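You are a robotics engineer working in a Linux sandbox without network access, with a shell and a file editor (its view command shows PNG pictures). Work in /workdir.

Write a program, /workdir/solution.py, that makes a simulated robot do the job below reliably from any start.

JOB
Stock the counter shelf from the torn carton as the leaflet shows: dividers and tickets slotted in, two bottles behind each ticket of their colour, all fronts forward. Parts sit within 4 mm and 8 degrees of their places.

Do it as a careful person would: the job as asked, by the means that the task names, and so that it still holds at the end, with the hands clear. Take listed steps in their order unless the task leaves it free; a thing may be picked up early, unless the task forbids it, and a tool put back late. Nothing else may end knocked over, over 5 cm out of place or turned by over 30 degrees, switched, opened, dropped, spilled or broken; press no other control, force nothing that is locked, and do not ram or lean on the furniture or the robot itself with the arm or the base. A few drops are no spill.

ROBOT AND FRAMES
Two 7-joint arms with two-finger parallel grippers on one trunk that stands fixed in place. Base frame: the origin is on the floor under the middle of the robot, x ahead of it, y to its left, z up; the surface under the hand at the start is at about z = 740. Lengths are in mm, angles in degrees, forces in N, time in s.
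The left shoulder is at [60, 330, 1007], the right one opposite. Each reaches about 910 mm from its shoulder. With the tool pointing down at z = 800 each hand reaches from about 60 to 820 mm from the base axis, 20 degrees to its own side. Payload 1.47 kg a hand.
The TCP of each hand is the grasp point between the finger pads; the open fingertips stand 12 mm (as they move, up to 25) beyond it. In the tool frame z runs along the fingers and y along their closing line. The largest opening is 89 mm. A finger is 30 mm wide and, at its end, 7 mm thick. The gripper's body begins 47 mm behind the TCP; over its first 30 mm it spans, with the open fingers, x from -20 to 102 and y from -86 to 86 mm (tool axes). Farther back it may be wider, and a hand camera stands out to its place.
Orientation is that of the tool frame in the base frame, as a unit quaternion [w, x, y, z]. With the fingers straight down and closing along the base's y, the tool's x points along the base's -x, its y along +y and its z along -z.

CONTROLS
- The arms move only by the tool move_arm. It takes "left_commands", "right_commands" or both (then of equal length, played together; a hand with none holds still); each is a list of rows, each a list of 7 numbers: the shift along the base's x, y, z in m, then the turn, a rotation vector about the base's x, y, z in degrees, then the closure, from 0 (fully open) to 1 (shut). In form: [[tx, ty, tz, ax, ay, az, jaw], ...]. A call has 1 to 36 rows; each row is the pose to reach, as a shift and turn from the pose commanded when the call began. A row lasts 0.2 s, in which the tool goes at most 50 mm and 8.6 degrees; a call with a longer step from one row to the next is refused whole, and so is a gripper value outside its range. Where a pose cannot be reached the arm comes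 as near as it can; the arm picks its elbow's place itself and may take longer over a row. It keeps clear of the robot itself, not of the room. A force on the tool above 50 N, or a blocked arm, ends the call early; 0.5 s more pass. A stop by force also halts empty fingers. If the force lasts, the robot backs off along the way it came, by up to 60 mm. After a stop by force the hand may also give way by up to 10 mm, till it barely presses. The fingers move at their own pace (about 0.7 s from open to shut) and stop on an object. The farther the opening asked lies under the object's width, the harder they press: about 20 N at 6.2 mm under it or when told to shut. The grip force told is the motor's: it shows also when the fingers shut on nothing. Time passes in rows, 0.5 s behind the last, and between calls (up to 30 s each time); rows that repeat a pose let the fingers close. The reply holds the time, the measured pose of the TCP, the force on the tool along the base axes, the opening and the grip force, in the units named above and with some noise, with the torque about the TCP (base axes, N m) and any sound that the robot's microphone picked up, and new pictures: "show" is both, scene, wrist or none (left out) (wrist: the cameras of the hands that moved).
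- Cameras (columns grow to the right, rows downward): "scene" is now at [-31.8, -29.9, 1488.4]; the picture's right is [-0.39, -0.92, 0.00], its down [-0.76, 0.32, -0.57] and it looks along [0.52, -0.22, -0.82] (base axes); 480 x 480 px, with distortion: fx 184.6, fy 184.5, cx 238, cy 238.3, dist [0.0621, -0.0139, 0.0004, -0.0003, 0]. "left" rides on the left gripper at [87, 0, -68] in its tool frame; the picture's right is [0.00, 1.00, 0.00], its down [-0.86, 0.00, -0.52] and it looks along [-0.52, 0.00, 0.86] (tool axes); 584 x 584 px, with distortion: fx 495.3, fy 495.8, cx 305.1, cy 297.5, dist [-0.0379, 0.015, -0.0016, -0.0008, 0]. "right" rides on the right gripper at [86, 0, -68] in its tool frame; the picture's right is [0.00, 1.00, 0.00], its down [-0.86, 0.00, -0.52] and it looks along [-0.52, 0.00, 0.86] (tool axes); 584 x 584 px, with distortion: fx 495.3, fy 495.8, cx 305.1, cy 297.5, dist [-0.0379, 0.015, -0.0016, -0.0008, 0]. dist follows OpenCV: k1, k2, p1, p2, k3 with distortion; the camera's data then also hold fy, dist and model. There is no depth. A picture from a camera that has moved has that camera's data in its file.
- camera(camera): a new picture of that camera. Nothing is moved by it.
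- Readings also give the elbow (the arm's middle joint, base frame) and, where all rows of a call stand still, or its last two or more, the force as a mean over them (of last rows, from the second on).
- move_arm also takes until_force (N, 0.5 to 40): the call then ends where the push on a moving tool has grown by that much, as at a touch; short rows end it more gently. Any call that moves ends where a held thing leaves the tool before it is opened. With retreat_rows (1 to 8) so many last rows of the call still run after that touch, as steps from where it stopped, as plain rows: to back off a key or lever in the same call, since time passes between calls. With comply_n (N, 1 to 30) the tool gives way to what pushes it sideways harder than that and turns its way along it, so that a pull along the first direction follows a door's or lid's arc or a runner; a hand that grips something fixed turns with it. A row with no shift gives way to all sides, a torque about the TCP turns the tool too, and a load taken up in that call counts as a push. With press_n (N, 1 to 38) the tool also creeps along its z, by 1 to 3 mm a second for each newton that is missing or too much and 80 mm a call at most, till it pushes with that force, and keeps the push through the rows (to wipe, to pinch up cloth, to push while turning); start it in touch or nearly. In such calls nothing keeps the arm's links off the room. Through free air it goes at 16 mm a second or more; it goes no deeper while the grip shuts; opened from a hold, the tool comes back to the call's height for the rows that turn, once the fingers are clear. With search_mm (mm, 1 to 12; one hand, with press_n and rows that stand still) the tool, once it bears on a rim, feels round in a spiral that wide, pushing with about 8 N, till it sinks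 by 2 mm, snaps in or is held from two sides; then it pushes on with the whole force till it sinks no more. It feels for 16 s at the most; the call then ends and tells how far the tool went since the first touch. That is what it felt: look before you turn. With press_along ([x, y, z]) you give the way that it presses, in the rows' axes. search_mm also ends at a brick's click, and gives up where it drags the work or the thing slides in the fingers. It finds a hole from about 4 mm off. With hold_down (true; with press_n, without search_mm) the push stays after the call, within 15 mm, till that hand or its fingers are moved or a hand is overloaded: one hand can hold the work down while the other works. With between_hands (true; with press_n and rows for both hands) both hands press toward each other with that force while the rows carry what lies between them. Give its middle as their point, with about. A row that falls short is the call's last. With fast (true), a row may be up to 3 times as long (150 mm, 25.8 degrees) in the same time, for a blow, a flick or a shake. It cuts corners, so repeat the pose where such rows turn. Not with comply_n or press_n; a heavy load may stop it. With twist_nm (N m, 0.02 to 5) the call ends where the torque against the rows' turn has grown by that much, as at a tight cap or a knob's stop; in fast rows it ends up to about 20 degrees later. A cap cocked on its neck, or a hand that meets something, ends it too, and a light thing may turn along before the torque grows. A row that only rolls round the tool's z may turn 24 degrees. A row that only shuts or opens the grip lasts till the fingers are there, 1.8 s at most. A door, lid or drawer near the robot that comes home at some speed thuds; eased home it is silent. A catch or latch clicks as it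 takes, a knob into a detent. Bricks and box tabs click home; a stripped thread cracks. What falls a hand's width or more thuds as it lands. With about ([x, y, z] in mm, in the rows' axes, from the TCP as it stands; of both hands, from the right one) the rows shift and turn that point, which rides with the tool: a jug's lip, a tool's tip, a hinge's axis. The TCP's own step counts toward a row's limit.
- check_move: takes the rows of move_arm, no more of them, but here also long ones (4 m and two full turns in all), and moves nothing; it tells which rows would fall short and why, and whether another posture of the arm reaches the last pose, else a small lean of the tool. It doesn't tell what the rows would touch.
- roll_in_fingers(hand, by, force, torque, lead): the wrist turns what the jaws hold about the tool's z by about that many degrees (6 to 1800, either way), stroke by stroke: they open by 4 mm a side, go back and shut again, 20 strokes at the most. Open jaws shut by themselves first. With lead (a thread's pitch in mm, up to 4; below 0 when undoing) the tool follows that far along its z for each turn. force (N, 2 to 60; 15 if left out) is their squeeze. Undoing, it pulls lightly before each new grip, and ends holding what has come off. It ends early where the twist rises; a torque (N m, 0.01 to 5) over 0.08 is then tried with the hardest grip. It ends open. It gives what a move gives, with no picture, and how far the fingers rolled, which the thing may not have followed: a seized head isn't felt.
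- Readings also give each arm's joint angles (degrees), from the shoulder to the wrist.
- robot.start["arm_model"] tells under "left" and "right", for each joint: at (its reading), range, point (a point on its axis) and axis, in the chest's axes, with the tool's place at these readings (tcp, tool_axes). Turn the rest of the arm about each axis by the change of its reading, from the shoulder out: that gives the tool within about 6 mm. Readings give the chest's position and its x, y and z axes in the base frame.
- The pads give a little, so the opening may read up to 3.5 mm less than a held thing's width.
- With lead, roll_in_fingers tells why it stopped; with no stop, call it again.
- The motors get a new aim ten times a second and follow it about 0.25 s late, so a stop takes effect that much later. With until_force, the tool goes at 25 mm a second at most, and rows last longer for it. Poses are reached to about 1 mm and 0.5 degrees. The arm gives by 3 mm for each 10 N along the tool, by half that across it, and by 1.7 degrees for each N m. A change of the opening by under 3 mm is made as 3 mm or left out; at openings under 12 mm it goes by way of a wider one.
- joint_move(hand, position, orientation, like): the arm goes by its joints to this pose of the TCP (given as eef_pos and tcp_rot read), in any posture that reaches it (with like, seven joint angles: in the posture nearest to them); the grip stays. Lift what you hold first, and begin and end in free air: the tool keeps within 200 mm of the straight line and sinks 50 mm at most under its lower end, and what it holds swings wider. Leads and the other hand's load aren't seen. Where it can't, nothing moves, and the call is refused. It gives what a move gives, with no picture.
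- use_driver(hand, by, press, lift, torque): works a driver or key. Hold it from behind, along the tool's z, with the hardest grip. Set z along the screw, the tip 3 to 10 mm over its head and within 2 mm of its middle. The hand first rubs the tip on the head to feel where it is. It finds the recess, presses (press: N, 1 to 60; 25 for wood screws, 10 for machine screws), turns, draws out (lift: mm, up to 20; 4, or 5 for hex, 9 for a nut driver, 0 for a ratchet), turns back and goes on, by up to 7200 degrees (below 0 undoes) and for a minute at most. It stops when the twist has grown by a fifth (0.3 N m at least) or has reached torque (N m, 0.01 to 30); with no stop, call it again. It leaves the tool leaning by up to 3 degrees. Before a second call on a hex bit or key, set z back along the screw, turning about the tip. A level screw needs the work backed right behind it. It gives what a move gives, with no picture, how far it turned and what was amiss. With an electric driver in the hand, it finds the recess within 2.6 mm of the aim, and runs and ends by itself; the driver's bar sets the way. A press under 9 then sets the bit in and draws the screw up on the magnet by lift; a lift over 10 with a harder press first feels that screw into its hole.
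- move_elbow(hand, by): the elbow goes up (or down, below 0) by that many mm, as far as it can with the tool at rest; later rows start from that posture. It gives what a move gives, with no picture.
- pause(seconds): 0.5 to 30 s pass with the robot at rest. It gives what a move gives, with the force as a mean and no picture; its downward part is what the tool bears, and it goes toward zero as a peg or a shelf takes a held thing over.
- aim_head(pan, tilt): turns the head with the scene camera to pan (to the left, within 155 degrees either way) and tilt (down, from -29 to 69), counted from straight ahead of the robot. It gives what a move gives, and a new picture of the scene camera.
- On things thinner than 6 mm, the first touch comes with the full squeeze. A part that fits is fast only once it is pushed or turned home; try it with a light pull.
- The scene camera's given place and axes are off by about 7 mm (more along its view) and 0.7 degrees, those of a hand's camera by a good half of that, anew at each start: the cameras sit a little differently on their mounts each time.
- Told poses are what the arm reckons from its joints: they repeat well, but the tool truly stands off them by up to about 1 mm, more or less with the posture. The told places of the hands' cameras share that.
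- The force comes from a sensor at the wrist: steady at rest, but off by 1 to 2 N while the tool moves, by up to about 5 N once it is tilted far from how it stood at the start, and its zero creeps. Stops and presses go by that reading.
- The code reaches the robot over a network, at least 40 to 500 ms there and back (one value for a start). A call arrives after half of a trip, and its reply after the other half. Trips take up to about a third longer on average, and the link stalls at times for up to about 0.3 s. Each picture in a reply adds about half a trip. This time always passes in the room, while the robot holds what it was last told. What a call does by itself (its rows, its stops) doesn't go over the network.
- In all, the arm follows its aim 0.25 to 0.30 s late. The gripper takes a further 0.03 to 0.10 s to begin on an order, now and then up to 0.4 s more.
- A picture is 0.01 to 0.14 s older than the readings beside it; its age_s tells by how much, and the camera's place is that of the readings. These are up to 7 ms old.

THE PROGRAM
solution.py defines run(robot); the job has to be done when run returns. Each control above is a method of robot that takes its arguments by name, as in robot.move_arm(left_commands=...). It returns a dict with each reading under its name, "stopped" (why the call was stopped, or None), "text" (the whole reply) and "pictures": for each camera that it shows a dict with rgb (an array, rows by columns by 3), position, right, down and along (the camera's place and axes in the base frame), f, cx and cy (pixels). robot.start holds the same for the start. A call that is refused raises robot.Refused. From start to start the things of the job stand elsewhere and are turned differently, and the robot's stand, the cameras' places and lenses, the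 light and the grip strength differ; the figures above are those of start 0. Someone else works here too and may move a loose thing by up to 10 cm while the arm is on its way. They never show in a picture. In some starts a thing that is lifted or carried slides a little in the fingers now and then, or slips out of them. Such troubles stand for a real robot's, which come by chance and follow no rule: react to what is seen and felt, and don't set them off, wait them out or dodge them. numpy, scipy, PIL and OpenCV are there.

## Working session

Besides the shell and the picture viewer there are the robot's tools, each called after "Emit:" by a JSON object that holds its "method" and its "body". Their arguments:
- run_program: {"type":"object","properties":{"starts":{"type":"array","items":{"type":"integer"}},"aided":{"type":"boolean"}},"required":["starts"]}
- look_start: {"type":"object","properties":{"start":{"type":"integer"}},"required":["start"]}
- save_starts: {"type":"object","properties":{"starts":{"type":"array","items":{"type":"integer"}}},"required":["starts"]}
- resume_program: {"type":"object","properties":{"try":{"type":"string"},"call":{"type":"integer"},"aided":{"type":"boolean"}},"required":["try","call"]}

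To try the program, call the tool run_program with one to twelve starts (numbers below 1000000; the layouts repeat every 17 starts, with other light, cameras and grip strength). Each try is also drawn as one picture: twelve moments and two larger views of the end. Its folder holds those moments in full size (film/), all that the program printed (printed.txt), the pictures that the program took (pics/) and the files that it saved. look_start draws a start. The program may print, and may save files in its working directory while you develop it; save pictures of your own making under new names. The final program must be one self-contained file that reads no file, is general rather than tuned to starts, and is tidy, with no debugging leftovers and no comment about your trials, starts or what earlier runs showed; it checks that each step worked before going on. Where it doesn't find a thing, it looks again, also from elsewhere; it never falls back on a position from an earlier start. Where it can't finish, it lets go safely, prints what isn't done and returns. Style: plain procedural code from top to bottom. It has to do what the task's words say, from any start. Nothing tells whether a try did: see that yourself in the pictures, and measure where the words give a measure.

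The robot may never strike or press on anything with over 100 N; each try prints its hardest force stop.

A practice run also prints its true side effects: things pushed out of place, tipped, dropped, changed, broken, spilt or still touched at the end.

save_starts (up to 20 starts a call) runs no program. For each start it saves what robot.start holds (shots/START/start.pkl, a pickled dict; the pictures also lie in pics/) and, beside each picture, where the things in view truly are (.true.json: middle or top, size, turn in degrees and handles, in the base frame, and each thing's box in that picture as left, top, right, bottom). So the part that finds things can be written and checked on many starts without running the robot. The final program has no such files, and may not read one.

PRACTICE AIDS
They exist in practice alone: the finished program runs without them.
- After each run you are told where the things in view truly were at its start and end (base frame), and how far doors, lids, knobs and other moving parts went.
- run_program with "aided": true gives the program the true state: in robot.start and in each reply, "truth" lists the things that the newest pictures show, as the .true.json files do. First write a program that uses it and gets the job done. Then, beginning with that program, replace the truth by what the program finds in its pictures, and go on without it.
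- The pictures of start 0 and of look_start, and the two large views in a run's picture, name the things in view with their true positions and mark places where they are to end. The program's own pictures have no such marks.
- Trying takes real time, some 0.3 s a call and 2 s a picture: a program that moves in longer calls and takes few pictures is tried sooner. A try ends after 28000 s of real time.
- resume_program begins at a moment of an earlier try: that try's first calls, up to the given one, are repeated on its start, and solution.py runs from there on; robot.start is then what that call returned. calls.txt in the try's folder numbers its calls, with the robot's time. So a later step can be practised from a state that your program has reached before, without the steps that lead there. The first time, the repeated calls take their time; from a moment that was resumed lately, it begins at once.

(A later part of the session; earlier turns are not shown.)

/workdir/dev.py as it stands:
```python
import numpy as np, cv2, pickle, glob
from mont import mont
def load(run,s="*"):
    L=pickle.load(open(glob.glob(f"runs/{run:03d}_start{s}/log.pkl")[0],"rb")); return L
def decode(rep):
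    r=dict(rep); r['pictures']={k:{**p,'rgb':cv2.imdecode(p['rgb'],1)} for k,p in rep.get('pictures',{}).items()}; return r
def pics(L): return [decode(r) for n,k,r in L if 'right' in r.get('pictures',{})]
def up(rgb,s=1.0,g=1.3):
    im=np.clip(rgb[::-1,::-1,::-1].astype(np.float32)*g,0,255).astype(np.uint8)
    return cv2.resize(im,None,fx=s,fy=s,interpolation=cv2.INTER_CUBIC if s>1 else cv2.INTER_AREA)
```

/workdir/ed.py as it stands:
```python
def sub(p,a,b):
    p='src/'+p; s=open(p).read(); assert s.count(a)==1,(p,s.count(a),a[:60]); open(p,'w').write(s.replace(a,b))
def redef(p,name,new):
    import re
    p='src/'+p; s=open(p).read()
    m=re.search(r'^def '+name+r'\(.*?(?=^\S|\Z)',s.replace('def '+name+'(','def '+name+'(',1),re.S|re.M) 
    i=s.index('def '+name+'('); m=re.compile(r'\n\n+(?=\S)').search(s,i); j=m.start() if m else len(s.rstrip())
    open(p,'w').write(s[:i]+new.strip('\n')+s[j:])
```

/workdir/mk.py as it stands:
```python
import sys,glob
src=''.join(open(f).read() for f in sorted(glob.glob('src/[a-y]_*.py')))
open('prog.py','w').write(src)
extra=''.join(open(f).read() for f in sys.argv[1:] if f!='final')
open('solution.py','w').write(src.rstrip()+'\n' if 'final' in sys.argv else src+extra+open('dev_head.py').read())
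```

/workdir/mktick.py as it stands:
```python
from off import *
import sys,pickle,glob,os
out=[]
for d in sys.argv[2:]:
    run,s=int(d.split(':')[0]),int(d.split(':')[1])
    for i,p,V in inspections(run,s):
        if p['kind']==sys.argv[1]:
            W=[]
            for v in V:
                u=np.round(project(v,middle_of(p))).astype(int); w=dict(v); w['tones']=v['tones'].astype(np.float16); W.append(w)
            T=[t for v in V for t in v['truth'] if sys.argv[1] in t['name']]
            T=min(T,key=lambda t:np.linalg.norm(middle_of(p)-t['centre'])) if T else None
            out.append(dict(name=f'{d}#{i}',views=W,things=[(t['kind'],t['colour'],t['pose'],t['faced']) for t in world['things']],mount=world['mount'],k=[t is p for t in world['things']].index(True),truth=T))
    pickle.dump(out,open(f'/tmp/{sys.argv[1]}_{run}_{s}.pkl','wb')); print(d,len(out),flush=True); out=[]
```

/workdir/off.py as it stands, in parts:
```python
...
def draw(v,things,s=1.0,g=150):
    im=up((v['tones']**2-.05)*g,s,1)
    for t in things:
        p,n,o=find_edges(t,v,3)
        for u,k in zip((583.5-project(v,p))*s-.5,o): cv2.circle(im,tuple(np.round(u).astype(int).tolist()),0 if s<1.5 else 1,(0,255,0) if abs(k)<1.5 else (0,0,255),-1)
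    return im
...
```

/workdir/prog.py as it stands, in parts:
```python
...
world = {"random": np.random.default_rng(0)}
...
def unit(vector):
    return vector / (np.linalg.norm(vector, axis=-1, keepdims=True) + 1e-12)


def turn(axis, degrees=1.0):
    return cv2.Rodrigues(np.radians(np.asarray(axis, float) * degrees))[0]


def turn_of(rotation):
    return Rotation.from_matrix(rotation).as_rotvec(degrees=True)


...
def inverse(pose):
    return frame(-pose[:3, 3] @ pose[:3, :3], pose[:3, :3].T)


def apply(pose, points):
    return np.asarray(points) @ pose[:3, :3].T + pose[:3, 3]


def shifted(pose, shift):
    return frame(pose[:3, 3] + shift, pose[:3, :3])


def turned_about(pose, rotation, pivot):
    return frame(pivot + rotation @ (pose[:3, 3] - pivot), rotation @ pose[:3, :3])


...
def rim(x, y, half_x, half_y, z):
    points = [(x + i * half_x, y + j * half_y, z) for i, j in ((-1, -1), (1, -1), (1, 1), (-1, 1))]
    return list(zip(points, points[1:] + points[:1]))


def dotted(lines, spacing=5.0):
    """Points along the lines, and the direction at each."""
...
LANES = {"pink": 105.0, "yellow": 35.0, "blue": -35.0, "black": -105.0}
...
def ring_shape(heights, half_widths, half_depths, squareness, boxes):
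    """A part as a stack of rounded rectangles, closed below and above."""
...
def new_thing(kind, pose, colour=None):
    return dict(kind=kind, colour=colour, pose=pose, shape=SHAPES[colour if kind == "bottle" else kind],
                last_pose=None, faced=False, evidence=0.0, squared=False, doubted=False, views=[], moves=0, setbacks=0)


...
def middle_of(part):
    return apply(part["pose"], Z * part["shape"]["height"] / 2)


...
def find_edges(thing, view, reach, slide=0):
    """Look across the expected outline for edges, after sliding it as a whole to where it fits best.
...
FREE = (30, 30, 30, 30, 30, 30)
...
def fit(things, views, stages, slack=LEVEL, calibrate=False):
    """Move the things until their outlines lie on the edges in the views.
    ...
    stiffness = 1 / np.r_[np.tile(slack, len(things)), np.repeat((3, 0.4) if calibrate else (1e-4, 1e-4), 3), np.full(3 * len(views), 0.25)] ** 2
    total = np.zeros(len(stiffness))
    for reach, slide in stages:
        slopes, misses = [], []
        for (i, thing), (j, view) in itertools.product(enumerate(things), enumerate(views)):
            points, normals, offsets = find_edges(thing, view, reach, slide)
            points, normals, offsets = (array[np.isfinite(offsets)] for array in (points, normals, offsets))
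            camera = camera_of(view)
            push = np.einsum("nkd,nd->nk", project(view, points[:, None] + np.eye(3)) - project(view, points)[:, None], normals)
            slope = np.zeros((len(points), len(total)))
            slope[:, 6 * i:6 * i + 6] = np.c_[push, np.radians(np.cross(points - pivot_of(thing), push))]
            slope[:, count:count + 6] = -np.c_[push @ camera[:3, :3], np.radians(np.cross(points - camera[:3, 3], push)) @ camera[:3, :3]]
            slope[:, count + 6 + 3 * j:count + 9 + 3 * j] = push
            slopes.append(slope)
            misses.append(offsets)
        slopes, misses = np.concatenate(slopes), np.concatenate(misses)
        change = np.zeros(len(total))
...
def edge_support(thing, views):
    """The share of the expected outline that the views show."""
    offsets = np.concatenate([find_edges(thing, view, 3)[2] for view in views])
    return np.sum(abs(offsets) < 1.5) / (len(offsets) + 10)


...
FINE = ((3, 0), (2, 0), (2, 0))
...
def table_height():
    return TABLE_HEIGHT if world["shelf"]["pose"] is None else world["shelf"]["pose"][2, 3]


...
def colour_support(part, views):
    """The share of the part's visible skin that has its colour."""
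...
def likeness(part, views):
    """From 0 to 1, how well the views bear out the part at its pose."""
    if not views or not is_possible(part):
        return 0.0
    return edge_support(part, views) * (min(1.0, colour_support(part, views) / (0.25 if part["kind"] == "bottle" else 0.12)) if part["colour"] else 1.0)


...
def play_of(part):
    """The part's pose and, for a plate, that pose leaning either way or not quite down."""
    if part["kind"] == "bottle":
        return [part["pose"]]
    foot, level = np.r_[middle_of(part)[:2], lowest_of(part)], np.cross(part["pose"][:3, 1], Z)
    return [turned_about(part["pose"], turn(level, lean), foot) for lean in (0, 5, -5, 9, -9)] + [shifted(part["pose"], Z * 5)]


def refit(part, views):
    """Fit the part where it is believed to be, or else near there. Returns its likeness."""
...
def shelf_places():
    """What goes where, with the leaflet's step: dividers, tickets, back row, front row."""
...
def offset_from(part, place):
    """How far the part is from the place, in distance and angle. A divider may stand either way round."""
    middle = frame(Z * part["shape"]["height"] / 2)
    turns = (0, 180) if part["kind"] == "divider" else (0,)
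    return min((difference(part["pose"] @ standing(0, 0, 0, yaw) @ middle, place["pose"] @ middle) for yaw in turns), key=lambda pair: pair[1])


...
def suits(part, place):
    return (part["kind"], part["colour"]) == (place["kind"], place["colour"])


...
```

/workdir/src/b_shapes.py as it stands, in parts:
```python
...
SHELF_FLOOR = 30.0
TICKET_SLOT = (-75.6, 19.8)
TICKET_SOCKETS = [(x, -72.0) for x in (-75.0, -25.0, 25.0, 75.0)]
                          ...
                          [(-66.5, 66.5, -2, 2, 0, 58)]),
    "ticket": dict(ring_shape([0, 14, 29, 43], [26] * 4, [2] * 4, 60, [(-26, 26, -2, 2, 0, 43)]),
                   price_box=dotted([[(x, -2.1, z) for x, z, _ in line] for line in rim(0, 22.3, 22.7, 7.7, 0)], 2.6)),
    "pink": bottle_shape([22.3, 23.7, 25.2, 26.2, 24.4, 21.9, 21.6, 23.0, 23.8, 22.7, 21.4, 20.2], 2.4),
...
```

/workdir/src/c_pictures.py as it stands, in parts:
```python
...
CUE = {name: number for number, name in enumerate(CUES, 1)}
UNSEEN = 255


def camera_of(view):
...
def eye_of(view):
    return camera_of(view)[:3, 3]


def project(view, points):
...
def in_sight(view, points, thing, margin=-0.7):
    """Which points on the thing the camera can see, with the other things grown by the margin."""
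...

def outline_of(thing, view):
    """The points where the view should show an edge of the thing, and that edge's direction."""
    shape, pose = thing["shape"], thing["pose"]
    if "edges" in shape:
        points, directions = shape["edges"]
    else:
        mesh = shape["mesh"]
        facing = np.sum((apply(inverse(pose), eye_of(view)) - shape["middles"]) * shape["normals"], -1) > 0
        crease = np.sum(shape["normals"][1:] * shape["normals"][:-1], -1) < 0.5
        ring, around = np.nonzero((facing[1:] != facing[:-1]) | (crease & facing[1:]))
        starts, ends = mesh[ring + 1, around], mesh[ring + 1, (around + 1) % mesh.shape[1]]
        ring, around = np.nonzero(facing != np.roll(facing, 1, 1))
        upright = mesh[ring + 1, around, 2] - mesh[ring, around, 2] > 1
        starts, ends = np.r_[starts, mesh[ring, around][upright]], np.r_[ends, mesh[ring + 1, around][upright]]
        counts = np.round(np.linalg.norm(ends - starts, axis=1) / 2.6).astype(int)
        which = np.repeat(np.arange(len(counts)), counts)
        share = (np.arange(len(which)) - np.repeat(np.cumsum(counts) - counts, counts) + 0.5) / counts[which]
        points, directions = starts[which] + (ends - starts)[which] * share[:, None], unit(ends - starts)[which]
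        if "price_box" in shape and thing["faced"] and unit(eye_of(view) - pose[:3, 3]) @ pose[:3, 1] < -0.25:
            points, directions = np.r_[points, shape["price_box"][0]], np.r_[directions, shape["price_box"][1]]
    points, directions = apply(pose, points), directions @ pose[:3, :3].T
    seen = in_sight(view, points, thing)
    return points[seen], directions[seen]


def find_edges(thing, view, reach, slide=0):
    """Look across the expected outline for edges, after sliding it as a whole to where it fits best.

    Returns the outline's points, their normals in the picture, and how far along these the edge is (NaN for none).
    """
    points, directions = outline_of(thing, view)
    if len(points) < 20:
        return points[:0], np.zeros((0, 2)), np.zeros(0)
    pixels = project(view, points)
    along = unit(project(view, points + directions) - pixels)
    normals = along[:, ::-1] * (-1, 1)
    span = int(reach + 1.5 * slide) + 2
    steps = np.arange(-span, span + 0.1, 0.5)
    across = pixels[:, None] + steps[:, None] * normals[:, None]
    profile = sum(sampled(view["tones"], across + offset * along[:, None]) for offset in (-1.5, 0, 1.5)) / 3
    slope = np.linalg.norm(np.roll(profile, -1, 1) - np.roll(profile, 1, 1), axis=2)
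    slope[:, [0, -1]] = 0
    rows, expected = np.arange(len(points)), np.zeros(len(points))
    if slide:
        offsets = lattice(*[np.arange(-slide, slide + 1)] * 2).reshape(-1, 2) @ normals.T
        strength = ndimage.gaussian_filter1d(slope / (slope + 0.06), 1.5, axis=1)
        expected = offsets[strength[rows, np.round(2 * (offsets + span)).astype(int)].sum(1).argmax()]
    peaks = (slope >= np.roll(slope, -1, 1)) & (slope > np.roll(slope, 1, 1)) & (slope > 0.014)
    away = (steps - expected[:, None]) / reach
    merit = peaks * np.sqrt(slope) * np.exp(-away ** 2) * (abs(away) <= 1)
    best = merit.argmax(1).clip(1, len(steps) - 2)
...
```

```bash
cd /workdir && cat > t29.py <<'E'
from off import *
import sys,pickle,glob
def cases(kind='ticket',pat='*'):
    for f in sorted(glob.glob(f'/tmp/{kind}_{pat}.pkl')):
        for c in pickle.load(open(f,'rb')):
            world['things']=[dict(new_thing(k,p,col),faced=f) for k,col,p,f in c['things']]
            for t in world['things'][:4]: world[t['kind']]=t
            world['mount']=c['mount']; world['places']=shelf_places()
            for v in c['views']: v['tones']=v['tones'].astype(np.float32)
            yield c,world['things'][c['k']]
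if __name__=='__main__':
    rng=np.random.default_rng(1); R={}
    for c,p in cases():
        pl=[q for q in world['places'] if suits(p,q)][0]
        if offset_from(p,pl)[0]>12: continue
        res=[]
        for k in range(4):
            p['pose']=pl['pose'] if k==0 else shifted(turned_about(pl['pose'],turn(Y,rng.uniform(-5,5)),pl['pose'][:3,3]),rng.uniform(-1,1,3)*(2,3,4))
            p['faced']=True
            s=refit(p,c['views']); res.append((s,middle_of(p),turn_of(p['pose'][:3,:3]@pl['pose'][:3,:3].T)))
        m=np.array([r[1] for r in res]); a=np.array([r[2] for r in res]); nom=apply(pl['pose'],Z*21.5)
        tr=np.array(c['truth']['centre']) if c['truth'] else None
        R.setdefault(p['colour'],[]).append((np.abs(m-m[0]).max(),np.abs(a-a[0]).max(),min(r[0] for r in res),np.linalg.norm(m[0]-tr) if tr is not None else np.nan,np.linalg.norm(m[0]-nom),np.linalg.norm(a[0])))
        if 'v' in sys.argv: print(c['name'],p['colour'],np.round([r[0] for r in res],2),np.round(m[0]-nom,1),np.round(a[0],1),'spread',np.abs(m-m[0]).max().round(1),np.abs(a-a[0]).max().round(1),'true',None if tr is None else np.round(tr-nom,1))
    for k,v in R.items(): print(k,len(v),'spread mm,deg, score, err, off, ang: mean',np.nanmean(v,0).round(2),'max',np.nanmax(v,0).round(1),'min score',np.min(v,0)[2].round(2))
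E
time python3 t29.py v | cut -c1-150
```

```text
17:0#126 pink [0.94 0.85 0.94 0.94] [-2.2 -0.1 -0.4] [ 0.1 -7.2 -0.1] spread 2.1 5.5 true [-2.2 -0.9 -0.5]
17:0#139 pink [0.96 0.96 0.96 0.96] [-0.4  0.3 -0.7] [ 0.1 -0.4  0.1] spread 0.0 0.0 true [-0.2  0.1 -0.5]
17:0#185 yellow [0.9  0.9  0.8  0.89] [-2.2 -0.7 -0.6] [ 0.  -7.3 -0.1] spread 1.4 8.2 true [-2.2 -0.9 -0.5]
17:0#198 yellow [0.9  0.84 0.86 0.81] [-0.6  0.6 -0.5] [-0.  -0.1 -0.3] spread 1.7 7.4 true [-0.2  0.1 -0.5]
17:0#218 blue [0.85 0.86 0.86 0.87] [-0.5 -0.2 -0.8] [-0.2 -0.9  0.2] spread 1.5 1.8 true [-0.2 -0.9 -0.5]
17:0#265 black [0.8  0.77 0.77 0.79] [-1.6 -0.  -0.8] [-0.  -5.3 -0.3] spread 1.5 7.6 true [-1.2 -0.9  0.5]
17:4#124 pink [0.95 0.95 0.82 0.95] [-0.1  0.5 -0.4] [-0.1 -0.6 -0.3] spread 1.6 5.9 true [ 1.   1.5 -0.5]
17:4#144 yellow [0.9  0.9  0.89 0.9 ] [-0.5 -0.4 -0.6] [-0.4 -0.4 -0.3] spread 0.0 0.1 true [ 1.   0.5 -0.5]
17:4#164 blue [0.96 0.95 0.95 0.95] [-1.8 -0.  -0.3] [-0.2 -4.7 -0.1] spread 0.2 0.6 true [-0.1  0.5  0.5]
17:4#215 black [0.87 0.88 0.88 0.86] [-2.2 -0.8 -0.7] [ 0.  -7.9 -0.2] spread 0.1 0.1 true [-1.2  0.5 -0.5]
17:4#241 black [0.85 0.82 0.82 0.86] [-3.2 -0.5  0.6] [-0.2 -8.   0. ] spread 1.2 0.8 true [-1.2  0.5 -0.5]
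17:4#255 black [0.72 0.78 0.76 0.75] [-1.1  0.2 -0.9] [ -0.3 -10.   -1. ] spread 3.5 13.8 true [ 0.8  0.5 -0.5]
17:9#124 pink [0.96 0.85 0.96 0.85] [-0.7 -0.6 -0.6] [ 0.  -1.7  0.4] spread 1.6 1.2 true [-2.1 -0.5  0.7]
17:9#144 yellow [0.95 0.84 0.95 0.84] [ 1.4 -0.2 -0.6] [-0.2  3.7 -0.2] spread 1.4 1.3 true [ 0.8 -0.5  0.7]
17:9#164 blue [0.96 0.96 0.96 0.96] [-0.1 -0.2 -0.4] [-0.1 -1.   0.5] spread 0.0 0.0 true [-1.3 -0.5 -0.4]
17:9#185 black [0.96 0.96 0.96 0.96] [ 0.3  0.2 -0.7] [-0.  -1.2  0.1] spread 0.0 0.1 true [-1.4  0.5 -0.4]
21:1#127 pink [0.9  0.9  0.9  0.86] [ 2.2  0.  -0.7] [-0.1  5.9  0.3] spread 1.5 0.9 true [ 1.4 -0.8 -0.6]
21:1#140 pink [0.92 0.92 0.92 0.86] [ 0.2  0.3 -0.6] [-0.  -0.5  0. ] spread 1.4 0.9 true [-0.6 -0.8 -0.6]
21:1#160 yellow [0.88 0.88 0.8  0.8 ] [ 0.1 -0.9 -0.6] [-0.1  1.1 -0.3] spread 1.5 0.9 true [-0.7 -1.8  0.4]
21:1#180 blue [0.84 0.81 0.85 0.84] [ 1.9 -0.9 -0.6] [-0.6  5.9 -0.7] spread 1.5 0.9 true [ 1.1 -1.8 -0.6]
21:1#193 blue [0.87 0.87 0.84 0.87] [-0.1  0.  -0.7] [-0.4 -0.7 -0.4] spread 1.3 0.6 true [-0.9 -0.8 -0.6]
21:1#213 black [0.84 0.84 0.73 0.8 ] [ 2.6  0.1 -2.7] [ 0.1 -3.1  0.2] spread 3.4 14.7 true [ 0.9 -1.8  0.4]
21:1#227 black [0.78 0.78 0.77 0.83] [-1.2 -1.   0.5] [0.  5.9 0.2] spread 3.3 6.4 true [-1.1 -1.8 -0.6]
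21:1#241 black [0.82 0.83 0.79 0.79] [-0.2  0.1 -0.6] [-0.2 -0.1  0.1] spread 2.4 6.3 true [-0.1 -0.8 -0.6]
21:1#355 black [0.83 0.81 0.84 0.84] [ 0.   0.1 -0.6] [-0.1 -0.6 -0.1] spread 2.5 6.8 true [-0.1 -0.8 -0.6]
21:10#125 pink [0.91 0.91 0.91 0.91] [ 0.1 -0.1 -0.4] [ 0.1 -0.7 -0.1] spread 0.0 0.0 true [-0.4 -0.9 -0.6]
21:10#153 yellow [0.93 0.82 0.93 0.8 ] [-0.1  0.5 -0.5] [-0.  -0.6 -0. ] spread 3.7 3.9 true [-0.4  0.1 -0.6]
21:10#173 blue [0.95 0.85 0.87 0.87] [ 0.2 -0.3 -0.6] [ 0.  -1.   0.1] spread 1.4 1.2 true [-0.4 -0.9 -0.6]
21:10#193 black [0.91 0.88 0.86 0.92] [ 0.  -0.2 -0.5] [ 0.  -1.   0.1] spread 1.5 7.1 true [-0.4 -0.9 -0.6]
21:10#749 black [0.89 0.78 0.88 0.87] [ 0.1 -0.2 -0.5] [ 0.2 -1.   0.3] spread 2.2 5.7 true [-0.4 -0.9 -0.6]
21:10#763 black [0.91 0.9  0.86 0.91] [-1.1 -0.5  0.9] [ 0.4  5.3 -0.2] spread 1.6 6.5 true [-0.4 -0.9 -0.6]
21:10#777 black [0.85 0.84 0.84 0.84] [-1.4  0.5  1. ] [ 0.4  5.1 -0.2] spread 0.1 0.4 true [-0.4  0.1 -0.6]
21:10#872 black [0.86 0.81 0.86 0.84] [-1.4  0.5  1.2] [-0.1  5.3 -0.6] spread 3.6 13.1 true [-0.4  0.1 -0.6]
21:10#968 black [0.86 0.86 0.82 0.85] [-1.3  0.4  0.7] [-0.3  4.  -0.4] spread 3.0 11.0 true [-0.4  0.1 -0.6]
21:10#1019 black [0.83 0.81 0.84 0.84] [-1.2  0.6  0.8] [ 0.5  4.8 -0.1] spread 3.6 5.4 true [-0.4  0.1 -0.6]
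21:10#1070 black [0.88 0.81 0.88 0.88] [-0.4  0.5 -0.4] [-0.  -1.2 -0.2] spread 1.6 1.8 true [-0.4  0.1 -0.6]
21:10#1121 black [0.86 0.85 0.86 0.84] [-1.2  0.3  1. ] [ 0.1  5.  -0.6] spread 4.1 5.6 true [-0.4  0.1 -0.6]
21:5#126 pink [0.92 0.91 0.84 0.91] [-0.4 -0.8 -0.5] [-0.1 -0.2 -0. ] spread 1.3 0.6 true [ 0.3 -1.2 -0.4]
21:5#147 yellow [0.9 0.9 0.9 0.9] [ 0.  -0.3 -0.5] [ 0.1 -0.3 -0. ] spread 0.0 0.0 true [ 0.2 -1.2 -0.4]
21:5#167 blue [0.92 0.84 0.92 0.91] [-1.6 -0.3 -0.4] [-0.2 -5.3 -0.1] spread 0.3 1.1 true [-0.8 -1.2  0.6]
21:5#180 blue [0.89 0.89 0.89 0.9 ] [-0.4 -0.5 -0.6] [-0.  -0.6 -0.3] spread 0.0 0.0 true [ 0.2 -1.2 -0.4]
21:5#200 black [0.75 0.74 0.74 0.76] [-3.5  1.6 -2.1] [-0.  -8.2  0.6] spread 3.4 14.9 true [ 0.1 -0.2 -0.4]
21:5#214 black [0.73 0.71 0.75 0.74] [-4.1  1.3 -1. ] [-0.6 -7.5 -0.1] spread 5.6 9.1 true [ 0.1 -1.2 -0.4]
21:5#228 black [0.8  0.76 0.72 0.8 ] [-0.3 -0.6 -0.6] [-0.1  0.1 -0.1] spread 3.9 1.6 true [ 0.1 -1.2 -0.4]
23:100#126 pink [0.96 0.95 0.96 0.95] [-0.4 -0.8 -0.4] [-0.  -1.2 -0.4] spread 0.0 0.0 true None
23:100#147 yellow [0.91 0.8  0.91 0.91] [-0.7  0.2 -0.7] [-0.1 -0.6 -0.2] spread 0.9 1.0 true None
23:100#167 blue [0.92 0.93 0.83 0.92] [-0.3  0.2 -0.5] [-0.  -0.9 -0.1] spread 1.0 1.1 true None
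23:100#187 black [0.86 0.88 0.86 0.73] [-0.6 -0.  -2.1] [  0.3 -16.   -0.1] spread 2.7 14.6 true None
23:100#200 black [0.87 0.88 0.84 0.88] [-2.   0.1 -0.3] [ 0.1 -5.4  0.2] spread 1.0 0.8 true None
23:100#214 black [0.79 0.82 0.92 0.94] [-1.   0.3  0.2] [ 0.   2.7 -0.1] spread 2.7 3.8 true None
23:101#127 pink [0.91 0.91 0.84 0.85] [-0.2  0.6 -0.5] [ 0.  -0.6 -0.1] spread 1.1 0.7 true None
23:101#148 yellow [0.91 0.9  0.9  0.9 ] [-0.3 -0.2 -0.6] [-0.2 -1.   0.1] spread 0.0 0.0 true None
23:101#195 blue [0.83 0.84 0.82 0.84] [ 2.3 -0.2 -0.6] [0.1 5.  0.1] spread 1.2 1.5 true None
23:101#208 blue [0.9  0.89 0.89 0.89] [ 0.2 -0.  -0.5] [-0.  -1.3 -0. ] spread 0.1 0.3 true None
23:101#228 black [0.82 0.81 0.81 0.81] [-2.   0.2 -0. ] [-0.1 -8.1 -0.1] spread 0.5 7.6 true None
23:101#242 black [0.82 0.76 0.79 0.74] [ 0.2  0.1 -0.5] [-0.1 -1.2 -0.1] spread 2.6 1.6 true None
23:102#125 pink [0.91 0.91 0.9  0.81] [ 1.2 -0.7 -0.1] [0.1 3.7 0.2] spread 1.5 0.8 true None
23:102#171 yellow [0.91 0.9  0.91 0.91] [-0.4  0.3 -0.4] [-0.  -0.3 -0. ] spread 0.0 0.1 true None
23:102#191 blue [0.84 0.83 0.8  0.83] [-0.  -0.  -0.5] [-0.2 -0.8 -0.4] spread 1.2 1.9 true None
23:102#237 black [0.79 0.77 0.8  0.78] [ 0.6 -0.  -0.7] [-0.  -0.9 -0.1] spread 0.2 0.7 true None
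23:103#135 pink [0.92 0.91 0.93 0.91] [-0.4  0.4 -0.4] [-0.1 -0.6 -0.5] spread 0.0 0.0 true None
23:103#155 yellow [0.87 0.86 0.87 0.87] [ 1.5  0.1 -0.5] [-0.4  4.5 -0.4] spread 0.1 0.4 true None
23:103#169 yellow [0.88 0.88 0.87 0.86] [ 0.3  0.6 -0.5] [-0.  -0.6 -0.3] spread 0.1 0.4 true None
23:103#189 blue [0.86 0.8  0.8  0.86] [ 0.4  0.5 -0.5] [ 0.  -0.9 -0.2] spread 1.0 1.2 true None
23:103#209 black [0.85 0.75 0.75 0.77] [ 2.6  0.2 -2. ] [-0.2 -1.9 -0.6] spread 2.9 14.7 true None
23:103#223 black [0.83 0.75 0.75 0.83] [ 2.5 -0.2 -2.2] [ 0.1 -1.8  0.1] spread 2.8 14.6 true None
23:103#237 black [0.77 0.76 0.76 0.75] [ 0.5 -0.  -0.5] [-0.3 -4.  -0.1] spread 1.3 14.7 true None
23:103#486 black [0.83 0.83 0.82 0.8 ] [1.2 0.  0. ] [0.4 3.3 0.3] spread 1.0 2.7 true None
23:103#508 black [0.78 0.79 0.77 0.76] [ 1.7 -0.  -0.6] [-0.3  3.7 -0.3] spread 4.6 13.5 true None
23:103#520 black [0.81 0.77 0.7  0.78] [ 2.  -0.4 -0.2] [-0.2  5.6 -0. ] spread 21.0 9.1 true None
23:103#527 black [0.8  0.7  0.71 0.79] [ 1.9 -0.1 -0.5] [-0.1  5.4  0.1] spread 3.5 7.7 true None
23:103#533 black [0.8  0.77 0.77 0.82] [ 3.3  0.1 -2.5] [ 0.2 -2.2  0.4] spread 5.4 4.7 true None
23:103#539 black [0.75 0.71 0.69 0.78] [ 1.8 -0.3 -0.4] [-0.3  5.6 -0.1] spread 7.7 9.0 true None
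23:103#545 black [0.82 0.68 0.82 0.6 ] [ 0.7 -3.8 -7.8] [-0.7 -5.9  0.8] spread 10.3 6.7 true None
23:103#551 black [0.77 0.7  0.79 0.8 ] [ 1.8 -0.1 -0.4] [-0.1  5.6 -0. ] spread 7.5 11.1 true None
23:103#557 black [0.81 0.69 0.71 0.8 ] [ 3.2  0.1 -2.5] [ 0.3 -2.1  0.4] spread 6.1 14.1 true None
23:103#563 black [0.82 0.83 0.77 0.83] [ 0.5 -3.3 -7.8] [-0.6 -6.   0.8] spread 5.4 14.0 true None
23:104#128 pink [0.92 0.91 0.91 0.89] [-0.1  0.5 -0.3] [-0.1 -1.6 -0. ] spread 0.1 0.4 true None
23:104#149 yellow [0.84 0.84 0.85 0.84] [-2.4 -0.4 -0.2] [ 0.2 -7.8  0.2] spread 0.0 0.1 true None
23:104#162 yellow [0.9  0.9  0.81 0.9 ] [ 0.2  0.1 -0.3] [ 0.  -1.2  0.1] spread 1.0 6.4 true None
23:104#183 blue [0.9  0.9  0.77 0.9 ] [-0.4 -0.1 -0.4] [ 0.1 -1.8  0.2] spread 0.3 1.5 true None
23:104#203 black [0.82 0.83 0.84 0.83] [-0.4 -0.5  0.8] [0.3 5.9 0.4] spread 1.3 7.0 true None
23:104#217 black [0.8  0.8  0.81 0.8 ] [-0.8  0.1  1. ] [0.5 5.6 0.6] spread 0.1 0.3 true None
23:104#231 black [0.81 0.84 0.87 0.84] [ 0.1 -0.2 -0.1] [-0.1  0.2  0.2] spread 1.1 5.4 true None
23:105#133 pink [0.91 0.91 0.84 0.91] [ 0.5 -0.  -0.7] [-0.3 -1.3 -0.3] spread 1.0 1.3 true None
23:105#154 yellow [0.92 0.92 0.86 0.85] [-0.2  0.8 -0.6] [-0.2 -0.9 -0.2] spread 1.0 1.3 true None
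23:105#174 blue [0.9  0.91 0.87 0.84] [-0.1  0.1 -0.4] [-0.2 -1.5  0.1] spread 2.7 1.3 true None
23:105#194 black [0.81 0.89 0.84 0.84] [-0.7  0.4 -0.2] [-0.1 -1.9  0.2] spread 0.6 6.3 true None
pink 14 spread mm,deg, score, err, off, ang: mean [0.95 1.32 0.87 1.08 1.04 1.91] max [2.1 5.9 1.  1.9 2.3 7.2] min score 0.81
yellow 15 spread mm,deg, score, err, off, ang: mean [0.86 2.1  0.85 1.01 1.1  2.09] max [3.7 8.2 0.9 1.7 2.5 7.8] min score 0.8
blue 15 spread mm,deg, score, err, off, ang: mean [0.91 1.   0.85 1.22 1.02 2.2 ] max [2.7 1.9 1.  2.  2.4 5.9] min score 0.77
black 44 spread mm,deg, score, err, off, ang: mean [3.27 7.35 0.78 1.9  2.12 4.38] max [21.  14.9  1.   4.9  8.7 16. ] min score 0.6
real	1m36.456s
user	1m34.323s
sys	0m0.632s
```

```bash
cd /workdir && cp -r src /tmp/src_023 && python3 - <<'E'
from ed import *
sub('c_pictures.py','''UNSEEN = 255
''','''UNSEEN = 255
TINTS = {"pink": (1, -2, 1), "yellow": (1, 1, -2), "blue": (-1, 0, 1), "black": (-1, -1, -1)}
''')
redef('c_pictures.py','outline_of','''
def outline_of(thing, view):
    """The points where the view should show an edge of the thing, and that edge's direction.

    A ticket's edges have its colour on one side. The third result is 1 where that is the inner side, -1 the outer, and 0 if unknown.
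    """
    shape, pose = thing["shape"], thing["pose"]
    printed = "price_box" in shape and thing["colour"] is not None
    if "edges" in shape:
        points, directions = shape["edges"]
    else:
        mesh = shape["mesh"]
        facing = np.sum((apply(inverse(pose), eye_of(view)) - shape["middles"]) * shape["normals"], -1) > 0
        crease = np.sum(shape["normals"][1:] * shape["normals"][:-1], -1) < 0.5
        ring, around = np.nonzero((facing[1:] != facing[:-1]) | (crease & facing[1:] & (not printed)))
        starts, ends = mesh[ring + 1, around], mesh[ring + 1, (around + 1) % mesh.shape[1]]
        ring, around = np.nonzero(facing != np.roll(facing, 1, 1))
        upright = mesh[ring + 1, around, 2] - mesh[ring, around, 2] > 1
        starts, ends = np.r_[starts, mesh[ring, around][upright]], np.r_[ends, mesh[ring + 1, around][upright]]
        counts = np.round(np.linalg.norm(ends - starts, axis=1) / 2.6).astype(int)
        which = np.repeat(np.arange(len(counts)), counts)
        share = (np.arange(len(which)) - np.repeat(np.cumsum(counts) - counts, counts) + 0.5) / counts[which]
        points, directions = starts[which] + (ends - starts)[which] * share[:, None], unit(ends - starts)[which]
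    sides = np.full(len(points), int(printed))
    if printed and thing["faced"] and unit(eye_of(view) - pose[:3, 3]) @ pose[:3, 1] < -0.25:
        box, along = shape["price_box"]
        points, directions, sides = np.r_[points, box], np.r_[directions, along], np.r_[sides, np.full(len(box), -1)]
    points, directions = apply(pose, points), directions @ pose[:3, :3].T
    seen = in_sight(view, points, thing)
    return points[seen], directions[seen], sides[seen]
''')
sub('c_pictures.py','points, directions = outline_of(thing, view)','points, directions, sides = outline_of(thing, view)')
sub('c_pictures.py','''    slope = np.linalg.norm(np.roll(profile, -1, 1) - np.roll(profile, 1, 1), axis=2)
    slope[:, [0, -1]] = 0
''','''    change = np.roll(profile, -1, 1) - np.roll(profile, 1, 1)
    slope = np.linalg.norm(change, axis=2)
    slope[:, [0, -1]] = 0
    if sides.any():
        inward = np.sign(np.sum((project(view, middle_of(thing)) - pixels) * normals, 1))
        slope *= (change @ TINTS[thing["colour"]]) * (sides * inward)[:, None] > 0
''')
E
python3 mk.py; time python3 t29.py v | cut -c1-150 | grep -E "black|spread mm"
```

```text
17:0#265 black [0.76 0.76 0.76 0.75] [-1.9  0.3 -0.5] [ 0.5 -5.7  0.4] spread 0.4 0.5 true [-1.2 -0.9  0.5]
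17:4#215 black [0.82 0.82 0.82 0.83] [-2.3 -0.5 -0.7] [-0.3 -7.9  0. ] spread 0.0 0.0 true [-1.2  0.5 -0.5]
17:4#241 black [0.8  0.81 0.8  0.8 ] [-2.1 -0.5 -0.7] [ 0.1 -8.3  0.2] spread 0.1 0.1 true [-1.2  0.5 -0.5]
17:4#255 black [0.78 0.78 0.77 0.78] [-0.4 -0.  -0.8] [-0.3 -0.9 -0.1] spread 0.0 0.1 true [ 0.8  0.5 -0.5]
17:9#185 black [0.91 0.9  0.89 0.91] [ 0.3  0.2 -0.9] [-0.  -1.  -0.1] spread 0.1 0.2 true [-1.4  0.5 -0.4]
21:1#213 black [0.69 0.7  0.7  0.72] [0. 0. 0.] [0. 0. 0.] spread 3.5 8.3 true [ 0.9 -1.8  0.4]
21:1#227 black [0.69 0.74 0.73 0.71] [0. 0. 0.] [0. 0. 0.] spread 3.3 11.5 true [-1.1 -1.8 -0.6]
21:1#241 black [0.74 0.71 0.73 0.74] [-0.1  0.2 -0.9] [-0.  -0.9 -0. ] spread 1.7 0.2 true [-0.1 -0.8 -0.6]
21:1#355 black [0.72 0.74 0.72 0.71] [ 0.1  0.3 -0.9] [ 0.1 -0.9  0.1] spread 2.8 11.2 true [-0.1 -0.8 -0.6]
21:10#193 black [0.8  0.8  0.79 0.8 ] [ 0.1 -0.3 -0.6] [ 0.1 -1.4  0. ] spread 0.0 0.0 true [-0.4 -0.9 -0.6]
21:10#749 black [0.83 0.83 0.82 0.83] [ 0.3 -0.2 -0.8] [ 0.2 -1.3  0.3] spread 0.0 0.1 true [-0.4 -0.9 -0.6]
21:10#763 black [0.84 0.84 0.85 0.85] [-0.  -0.6 -0.9] [ 0.  -1.3 -0.2] spread 0.0 0.0 true [-0.4 -0.9 -0.6]
21:10#777 black [0.78 0.77 0.76 0.77] [-0.4  0.6 -0.7] [-0.  -1.4 -0.1] spread 0.0 0.0 true [-0.4  0.1 -0.6]
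21:10#872 black [0.78 0.79 0.78 0.78] [-0.3  0.5 -0.7] [-0.  -1.3 -0.1] spread 0.0 0.0 true [-0.4  0.1 -0.6]
21:10#968 black [0.81 0.8  0.81 0.81] [-0.4  0.5 -0.8] [-0.1 -1.4 -0.2] spread 0.0 0.0 true [-0.4  0.1 -0.6]
21:10#1019 black [0.78 0.79 0.79 0.78] [-0.2  0.7 -0.9] [ 0.  -1.5 -0.2] spread 0.0 0.0 true [-0.4  0.1 -0.6]
21:10#1070 black [0.84 0.84 0.84 0.84] [-0.3  0.5 -0.6] [-0.  -1.4 -0.3] spread 0.0 0.1 true [-0.4  0.1 -0.6]
21:10#1121 black [0.82 0.82 0.82 0.81] [-0.1  0.4 -0.7] [-0.1 -1.3 -0.4] spread 0.0 0.0 true [-0.4  0.1 -0.6]
21:5#200 black [0.76 0.75 0.76 0.76] [-0.7  0.2 -0.6] [ 0.1 -0.9  0.3] spread 0.3 0.8 true [ 0.1 -0.2 -0.4]
21:5#214 black [0.75 0.75 0.75 0.75] [-0.2 -0.  -0.6] [ 0.1 -0.6  0. ] spread 0.1 0.0 true [ 0.1 -1.2 -0.4]
21:5#228 black [0.75 0.75 0.75 0.74] [-0.3 -0.6 -0.7] [ 0.1 -0.8  0.2] spread 0.0 0.0 true [ 0.1 -1.2 -0.4]
23:100#187 black [0.86 0.86 0.91 0.85] [-0.4 -0.2 -0.6] [ 0.1 -1.3  0.2] spread 0.1 0.5 true None
23:100#200 black [0.87 0.87 0.88 0.86] [-1.8  0.1 -0.7] [-0.1 -6.   0.1] spread 0.4 0.2 true None
23:100#214 black [0.83 0.83 0.9  0.83] [-0.7  0.4 -0.6] [ 0.  -1.4  0.1] spread 0.2 0.7 true None
23:101#228 black [0.82 0.81 0.82 0.81] [-1.6  0.2 -0.4] [-0.1 -7.7 -0.1] spread 0.0 0.0 true None
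23:101#242 black [0.88 0.84 0.85 0.85] [ 0.2  0.1 -0.5] [-0.3 -0.6  0. ] spread 0.1 0.7 true None
23:102#237 black [0.74 0.75 0.74 0.76] [ 0.5  0.2 -0.7] [ 0.1 -0.8  0.1] spread 0.1 0.1 true None
23:103#209 black [0.77 0.76 0.76 0.77] [ 1.9  0.7 -0.6] [0.1 6.  0. ] spread 0.0 0.0 true None
23:103#223 black [0.88 0.77 0.77 0.77] [ 1.8 -0.2 -0.5] [-0.4  7.5  0.3] spread 0.3 1.7 true None
23:103#237 black [0.75 0.76 0.76 0.76] [ 1.2 -0.2 -0.6] [-0.1  3.6 -0.1] spread 0.2 0.2 true None
23:103#486 black [0.79 0.79 0.78 0.8 ] [0.9 0.  0.7] [-0.3  5.8  0.2] spread 0.2 0.6 true None
23:103#508 black [0.79 0.79 0.78 0.79] [ 1.5 -0.  -0.4] [ 0.1  4.8 -0.1] spread 0.1 0.4 true None
23:103#520 black [0.81 0.82 0.82 0.82] [ 2.1 -0.4 -0.2] [0.2 6.7 0.1] spread 0.1 0.1 true None
23:103#527 black [0.84 0.74 0.84 0.84] [ 1.9 -0.1 -0.5] [0.2 6.1 0.2] spread 7.9 5.8 true None
23:103#533 black [0.8 0.8 0.8 0.8] [ 1.8 -0.1 -0.4] [0.1 6.6 0.1] spread 0.0 0.0 true None
23:103#539 black [0.81 0.8  0.81 0.8 ] [ 1.9 -0.2 -0.4] [-0.1  6.3  0.1] spread 0.2 0.2 true None
23:103#545 black [0.85 0.85 0.85 0.58] [ 1.9 -0.2 -0.4] [0.  6.4 0.2] spread 4.9 10.3 true None
23:103#551 black [0.84 0.85 0.85 0.85] [ 1.8 -0.  -0.4] [0.1 6.5 0.1] spread 0.0 0.0 true None
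23:103#557 black [0.81 0.81 0.81 0.81] [ 1.9 -0.2 -0.5] [0.1 6.4 0.1] spread 0.0 0.1 true None
23:103#563 black [0.84 0.84 0.84 0.84] [ 1.9 -0.1 -0.5] [-0.   5.9  0.2] spread 0.0 0.0 true None
23:104#203 black [0.85 0.85 0.84 0.85] [ 0.2 -0.4 -0.4] [ 0.  -0.5  0.2] spread 0.0 0.1 true None
23:104#217 black [0.82 0.82 0.82 0.82] [ 0.1  0.1 -0.4] [-0.  -0.9 -0.1] spread 0.0 0.0 true None
23:104#231 black [0.84 0.84 0.84 0.84] [ 0.2 -0.3 -0.5] [-0.1 -1.1 -0. ] spread 0.1 0.1 true None
23:105#194 black [0.85 0.85 0.85 0.85] [-0.4  0.5 -0.5] [-0.1 -1.6  0.1] spread 0.0 0.1 true None
pink 14 spread mm,deg, score, err, off, ang: mean [0.38 0.91 0.87 1.1  0.99 2.04] max [1.1 3.7 0.9 1.9 2.4 7.8] min score 0.83
yellow 15 spread mm,deg, score, err, off, ang: mean [0.74 1.02 0.83 1.08 1.17 2.48] max [2.7 4.3 0.9 1.6 3.  8.4] min score 0.75
blue 15 spread mm,deg, score, err, off, ang: mean [0.26 0.56 0.86 1.22 1.05 2.43] max [1.  1.4 0.9 1.9 2.4 6.2] min score 0.8
black 44 spread mm,deg, score, err, off, ang: mean [0.62 1.26 0.79 1.07 1.24 3.21] max [ 7.9 11.5  0.9  2.2  2.5  8.3] min score 0.58
real	1m25.411s
user	1m23.789s
sys	0m0.637s
```

```bash
cd /workdir && cat > t30.py <<'E'
from t29 import *
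names=sys.argv[1:]; rows=[]
for c,p in cases():
    if c['name'] not in names: continue
    pl=[q for q in world['places'] if suits(p,q)][0]
    if offset_from(p,pl)[0]<12: p['pose']=pl['pose']
    fit([p],c['views'],FINE,FREE); print(c['name'],round(likeness(p,c['views']),2),round(edge_support(p,c['views']),2),round(colour_support(p,c['views']),2)); row=[]
    for v in c['views']:
        im=draw(v,[p],4.0,170); u=np.round((583.5-project(v,middle_of(p)))*4).astype(int).clip(230,2336-230)
        row.append(im[u[1]-170:u[1]+170,u[0]-230:u[0]+230])
    rows.append(np.hstack(row))
cv2.imwrite('v/a.png',np.vstack(rows))
E
python3 t30.py '21:1#213' '21:5#214' '23:102#237'
```

```text
21:1#213 0.65 0.65 0.47
21:5#214 0.75 0.75 0.51
23:102#237 0.74 0.74 0.49
```

View /workdir/v/a.png

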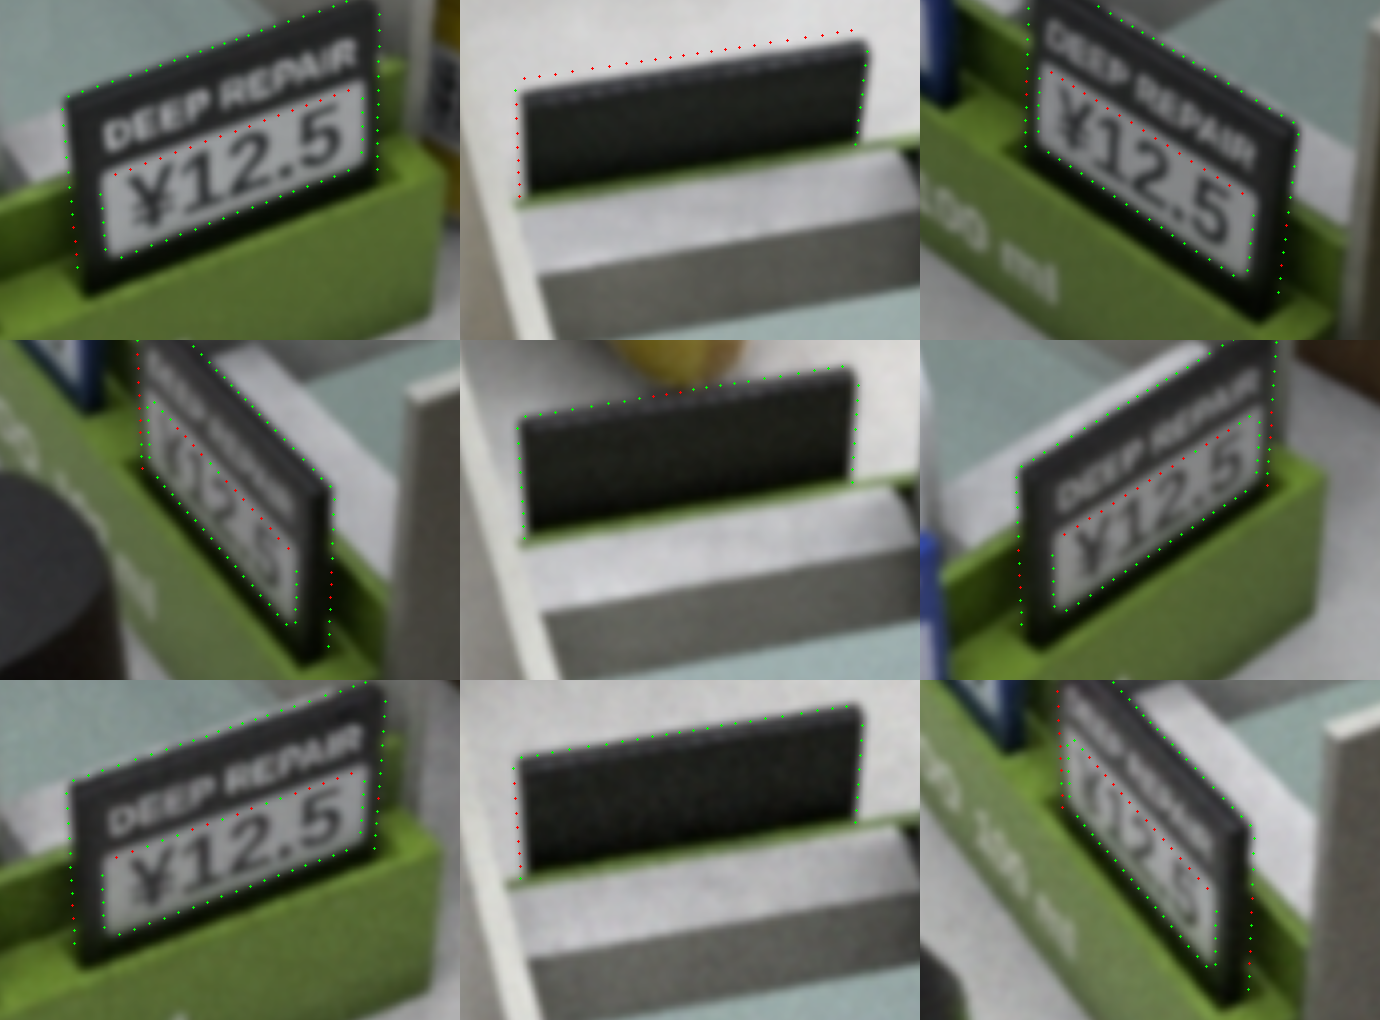

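```bash
cd /workdir && cat > t31.py <<'E'
from t29 import *
def shape(hw,h,t,bw,lo,hi):
    return dict(ring_shape([0,14,29,h],[hw]*4,[t]*4,60,[(-hw,hw,-t,t,0,h)]),price_box=dotted([[(x,-t-.1,z) for x,z,_ in line] for line in rim(0,(lo+hi)/2,bw,(hi-lo)/2,0)],2.6))
P=np.array([26,42.5,2,22.7,14.6,31.3])
for it in range(3):
    A=[];B=[];C=[];sc=[];offs=[]
    for c,p in cases():
        pl=[q for q in world['places'] if suits(p,q)][0]
        if not p['faced']: continue
        inslot=offset_from(p,pl)[0]<12
        if inslot: p['pose']=pl['pose']
        elif abs(p['pose'][2,3]-748)>2: continue
        p['shape']=shape(*P); b=p['pose']; best=(0,)
        for p['pose'] in play_of(p):
            fit([p],c['views'],FINE,FREE); best=max(best,(edge_support(p,c['views']),p['pose']),key=lambda e:e[0])
        p['pose']=best[1]; sc.append(best[0])
        if inslot: offs.append(np.r_[(inverse(world['shelf']['pose'])@p['pose'])[[0,2],3],turn_of(p['pose'][:3,:3]@pl['pose'][:3,:3].T)[1]])
        J=[];K=[];R=[]
        for v in c['views']:
            pts,n,o=find_edges(p,v,3)
            if not len(pts): continue
            s=outline_of(p,v)[2]; ok=abs(o)<2; pts,n,o,s=pts[ok],n[ok],o[ok],s[ok]
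            l=apply(inverse(p['pose']),pts); push=np.einsum("nkd,nd->nk",project(v,pts[:,None]+np.eye(3))-project(v,pts)[:,None],n); pl_=push@p['pose'][:3,:3]
            sil=s>0; k=np.zeros((len(o),6))
            k[:,0]=sil*(abs(l[:,0])>P[0]-.7)*np.sign(l[:,0])*pl_[:,0]; k[:,1]=sil*(l[:,2]>P[1]-.3)*pl_[:,2]
            k[:,2]=np.sign(l[:,1])*pl_[:,1]
            k[:,3]=~sil*(abs(l[:,0])>P[3]-.1)*np.sign(l[:,0])*pl_[:,0]; k[:,4]=~sil*(l[:,2]<P[4]+.1)*pl_[:,2]; k[:,5]=~sil*(l[:,2]>P[5]-.1)*pl_[:,2]
            J.append(np.c_[push[:,:2],np.radians(np.cross(pts-p['pose'][:3,3],push))]); K.append(k); R.append(o+push[:,2]*(p['pose'][2,3]-table_height()-(20 if inslot else 8)))
        J,K,R=map(np.concatenate,(J,K,R)); Q=np.eye(len(R))-J@np.linalg.pinv(J); A.append(Q@K); B.append(Q@R); C+= [p['colour']]*len(R)
    A,B,C=np.concatenate(A),np.concatenate(B),np.array(C)
    print('score',np.mean(sc).round(3),np.min(sc).round(2),len(sc)); offs=np.array(offs); up_=offs[abs(offs[:,2])<2.5]; print('upright',up_.mean(0).round(2),'lean fit',np.polyfit(offs[:,2],offs[:,0],1).round(2),offs[:,2].min().round(1),offs[:,2].max().round(1))
    for col in LANES: print(' ',col,(P+np.linalg.lstsq(A[C==col],B[C==col],rcond=None)[0]).round(2))
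    P=P+np.linalg.lstsq(A,B,rcond=None)[0]; print(P.round(2))
E
time python3 t31.py
```

```text
score 0.915 0.81 144
upright [-75.9   19.52  -0.27] lean fit [ -0.09 -75.93] -7.6 7.2
  pink [25.91 42.38  1.9  22.83 14.35 30.54]
  yellow [25.79 42.34  1.86 22.98 14.46 30.94]
  blue [25.8  42.19  1.92 22.9  14.37 30.49]
  black [25.64 42.11  1.92 22.99 14.43 30.75]
[25.77 42.24  1.89 22.94 14.4  30.69]
score 0.92 0.78 144
upright [-76.28  19.86   0.38] lean fit [ -0.09 -76.26] -7.0 7.8
  pink [25.88 42.34  1.86 22.83 14.36 30.49]
  yellow [25.78 42.35  1.84 22.99 14.46 30.91]
  blue [25.78 42.25  1.89 22.9  14.36 30.46]
  black [25.62 42.1   1.91 22.99 14.44 30.73]
[25.75 42.24  1.86 22.94 14.41 30.66]
score 0.92 0.79 144
upright [-76.31  19.86   0.44] lean fit [ -0.09 -76.29] -6.9 7.9
  pink [25.88 42.32  1.86 22.82 14.38 30.44]
  yellow [25.78 42.36  1.83 22.99 14.46 30.9 ]
  blue [25.78 42.23  1.88 22.9  14.35 30.45]
  black [25.62 42.11  1.9  22.99 14.44 30.73]
[25.75 42.23  1.86 22.94 14.41 30.65]
real	0m45.965s
user	0m45.042s
sys	0m1.153s
```

```bash
cd /workdir && python3 - <<'E'
from ed import *
sub('b_shapes.py','''dict(ring_shape([0, 14, 29, 43], [26] * 4, [2] * 4, 60, [(-26, 26, -2, 2, 0, 43)]),
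                   price_box=dotted([[(x, -2.1, z) for x, z, _ in line] for line in rim(0, 22.3, 22.7, 7.7, 0)], 2.6)),''',
'''dict(ring_shape([0, 14, 28, 42.2], [25.8] * 4, [1.9] * 4, 60, [(-26, 26, -2, 2, 0, 42.2)]),
                   price_box=dotted([[(x, -2, z) for x, z, _ in line] for line in rim(0, 22.5, 22.9, 8.1, 0)], 2.6)),''')
sub('b_shapes.py','TICKET_SLOT = (-75.6, 19.8)','TICKET_SLOT = (-76.0, 20.0)')
E
grep -n "21\.5\|43\b" src/h_planning.py | cut -c1-200; python3 mk.py; sed -i 's/Z\*21.5/Z*21.1/' t29.py; (python3 t29.py v | cut -c1-150 | grep -E "spread mm|spread [2-9]|spread 1[0-9]" & python3 mktick.py bottle 17:0 17:4 17:9 21:1 21:5 21:10 ; wait)
```

```text
12:    "ticket": [(Y, x, z, abs(x) / 2 + min(2 * abs(z - 33), 24)) for x in (0, -12, 12, -25, 25) for z in (31, 33, 35, 37, 40, 43, 21, 10, 0)]
13:    + [(X, 0, z, 30 + abs(z - 28) / 2) for z in (28, 21, 35, 14, 7)] + [(Z, x, 21.5, 34 + abs(x) / 2) for x in (0, -9, 9, -17, 17)],
17:0 24
17:4 21
17:9 22
21:1 34
21:5 14
21:10 29
23:103#545 black [0.93 0.93 0.93 0.71] [ 1.9 -0.3  0.2] [0.1 7.7 0.2] spread 2.7 1.2 true None
pink 14 spread mm,deg, score, err, off, ang: mean [0.66 1.01 0.9  1.07 0.88 2.06] max [1.5 4.6 0.9 1.5 2.3 7.6] min score 0.8
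yellow 15 spread mm,deg, score, err, off, ang: mean [0.91 1.6  0.86 1.05 0.97 2.71] max [1.9 6.4 0.9 1.9 2.6 7.8] min score 0.75
blue 15 spread mm,deg, score, err, off, ang: mean [0.17 0.17 0.93 1.16 0.78 1.96] max [1.  0.5 1.  2.2 2.1 7.5] min score 0.88
black 44 spread mm,deg, score, err, off, ang: mean [0.14 0.12 0.9  1.04 1.08 3.07] max [2.7 1.2 0.9 1.8 2.3 7.9] min score 0.71
```

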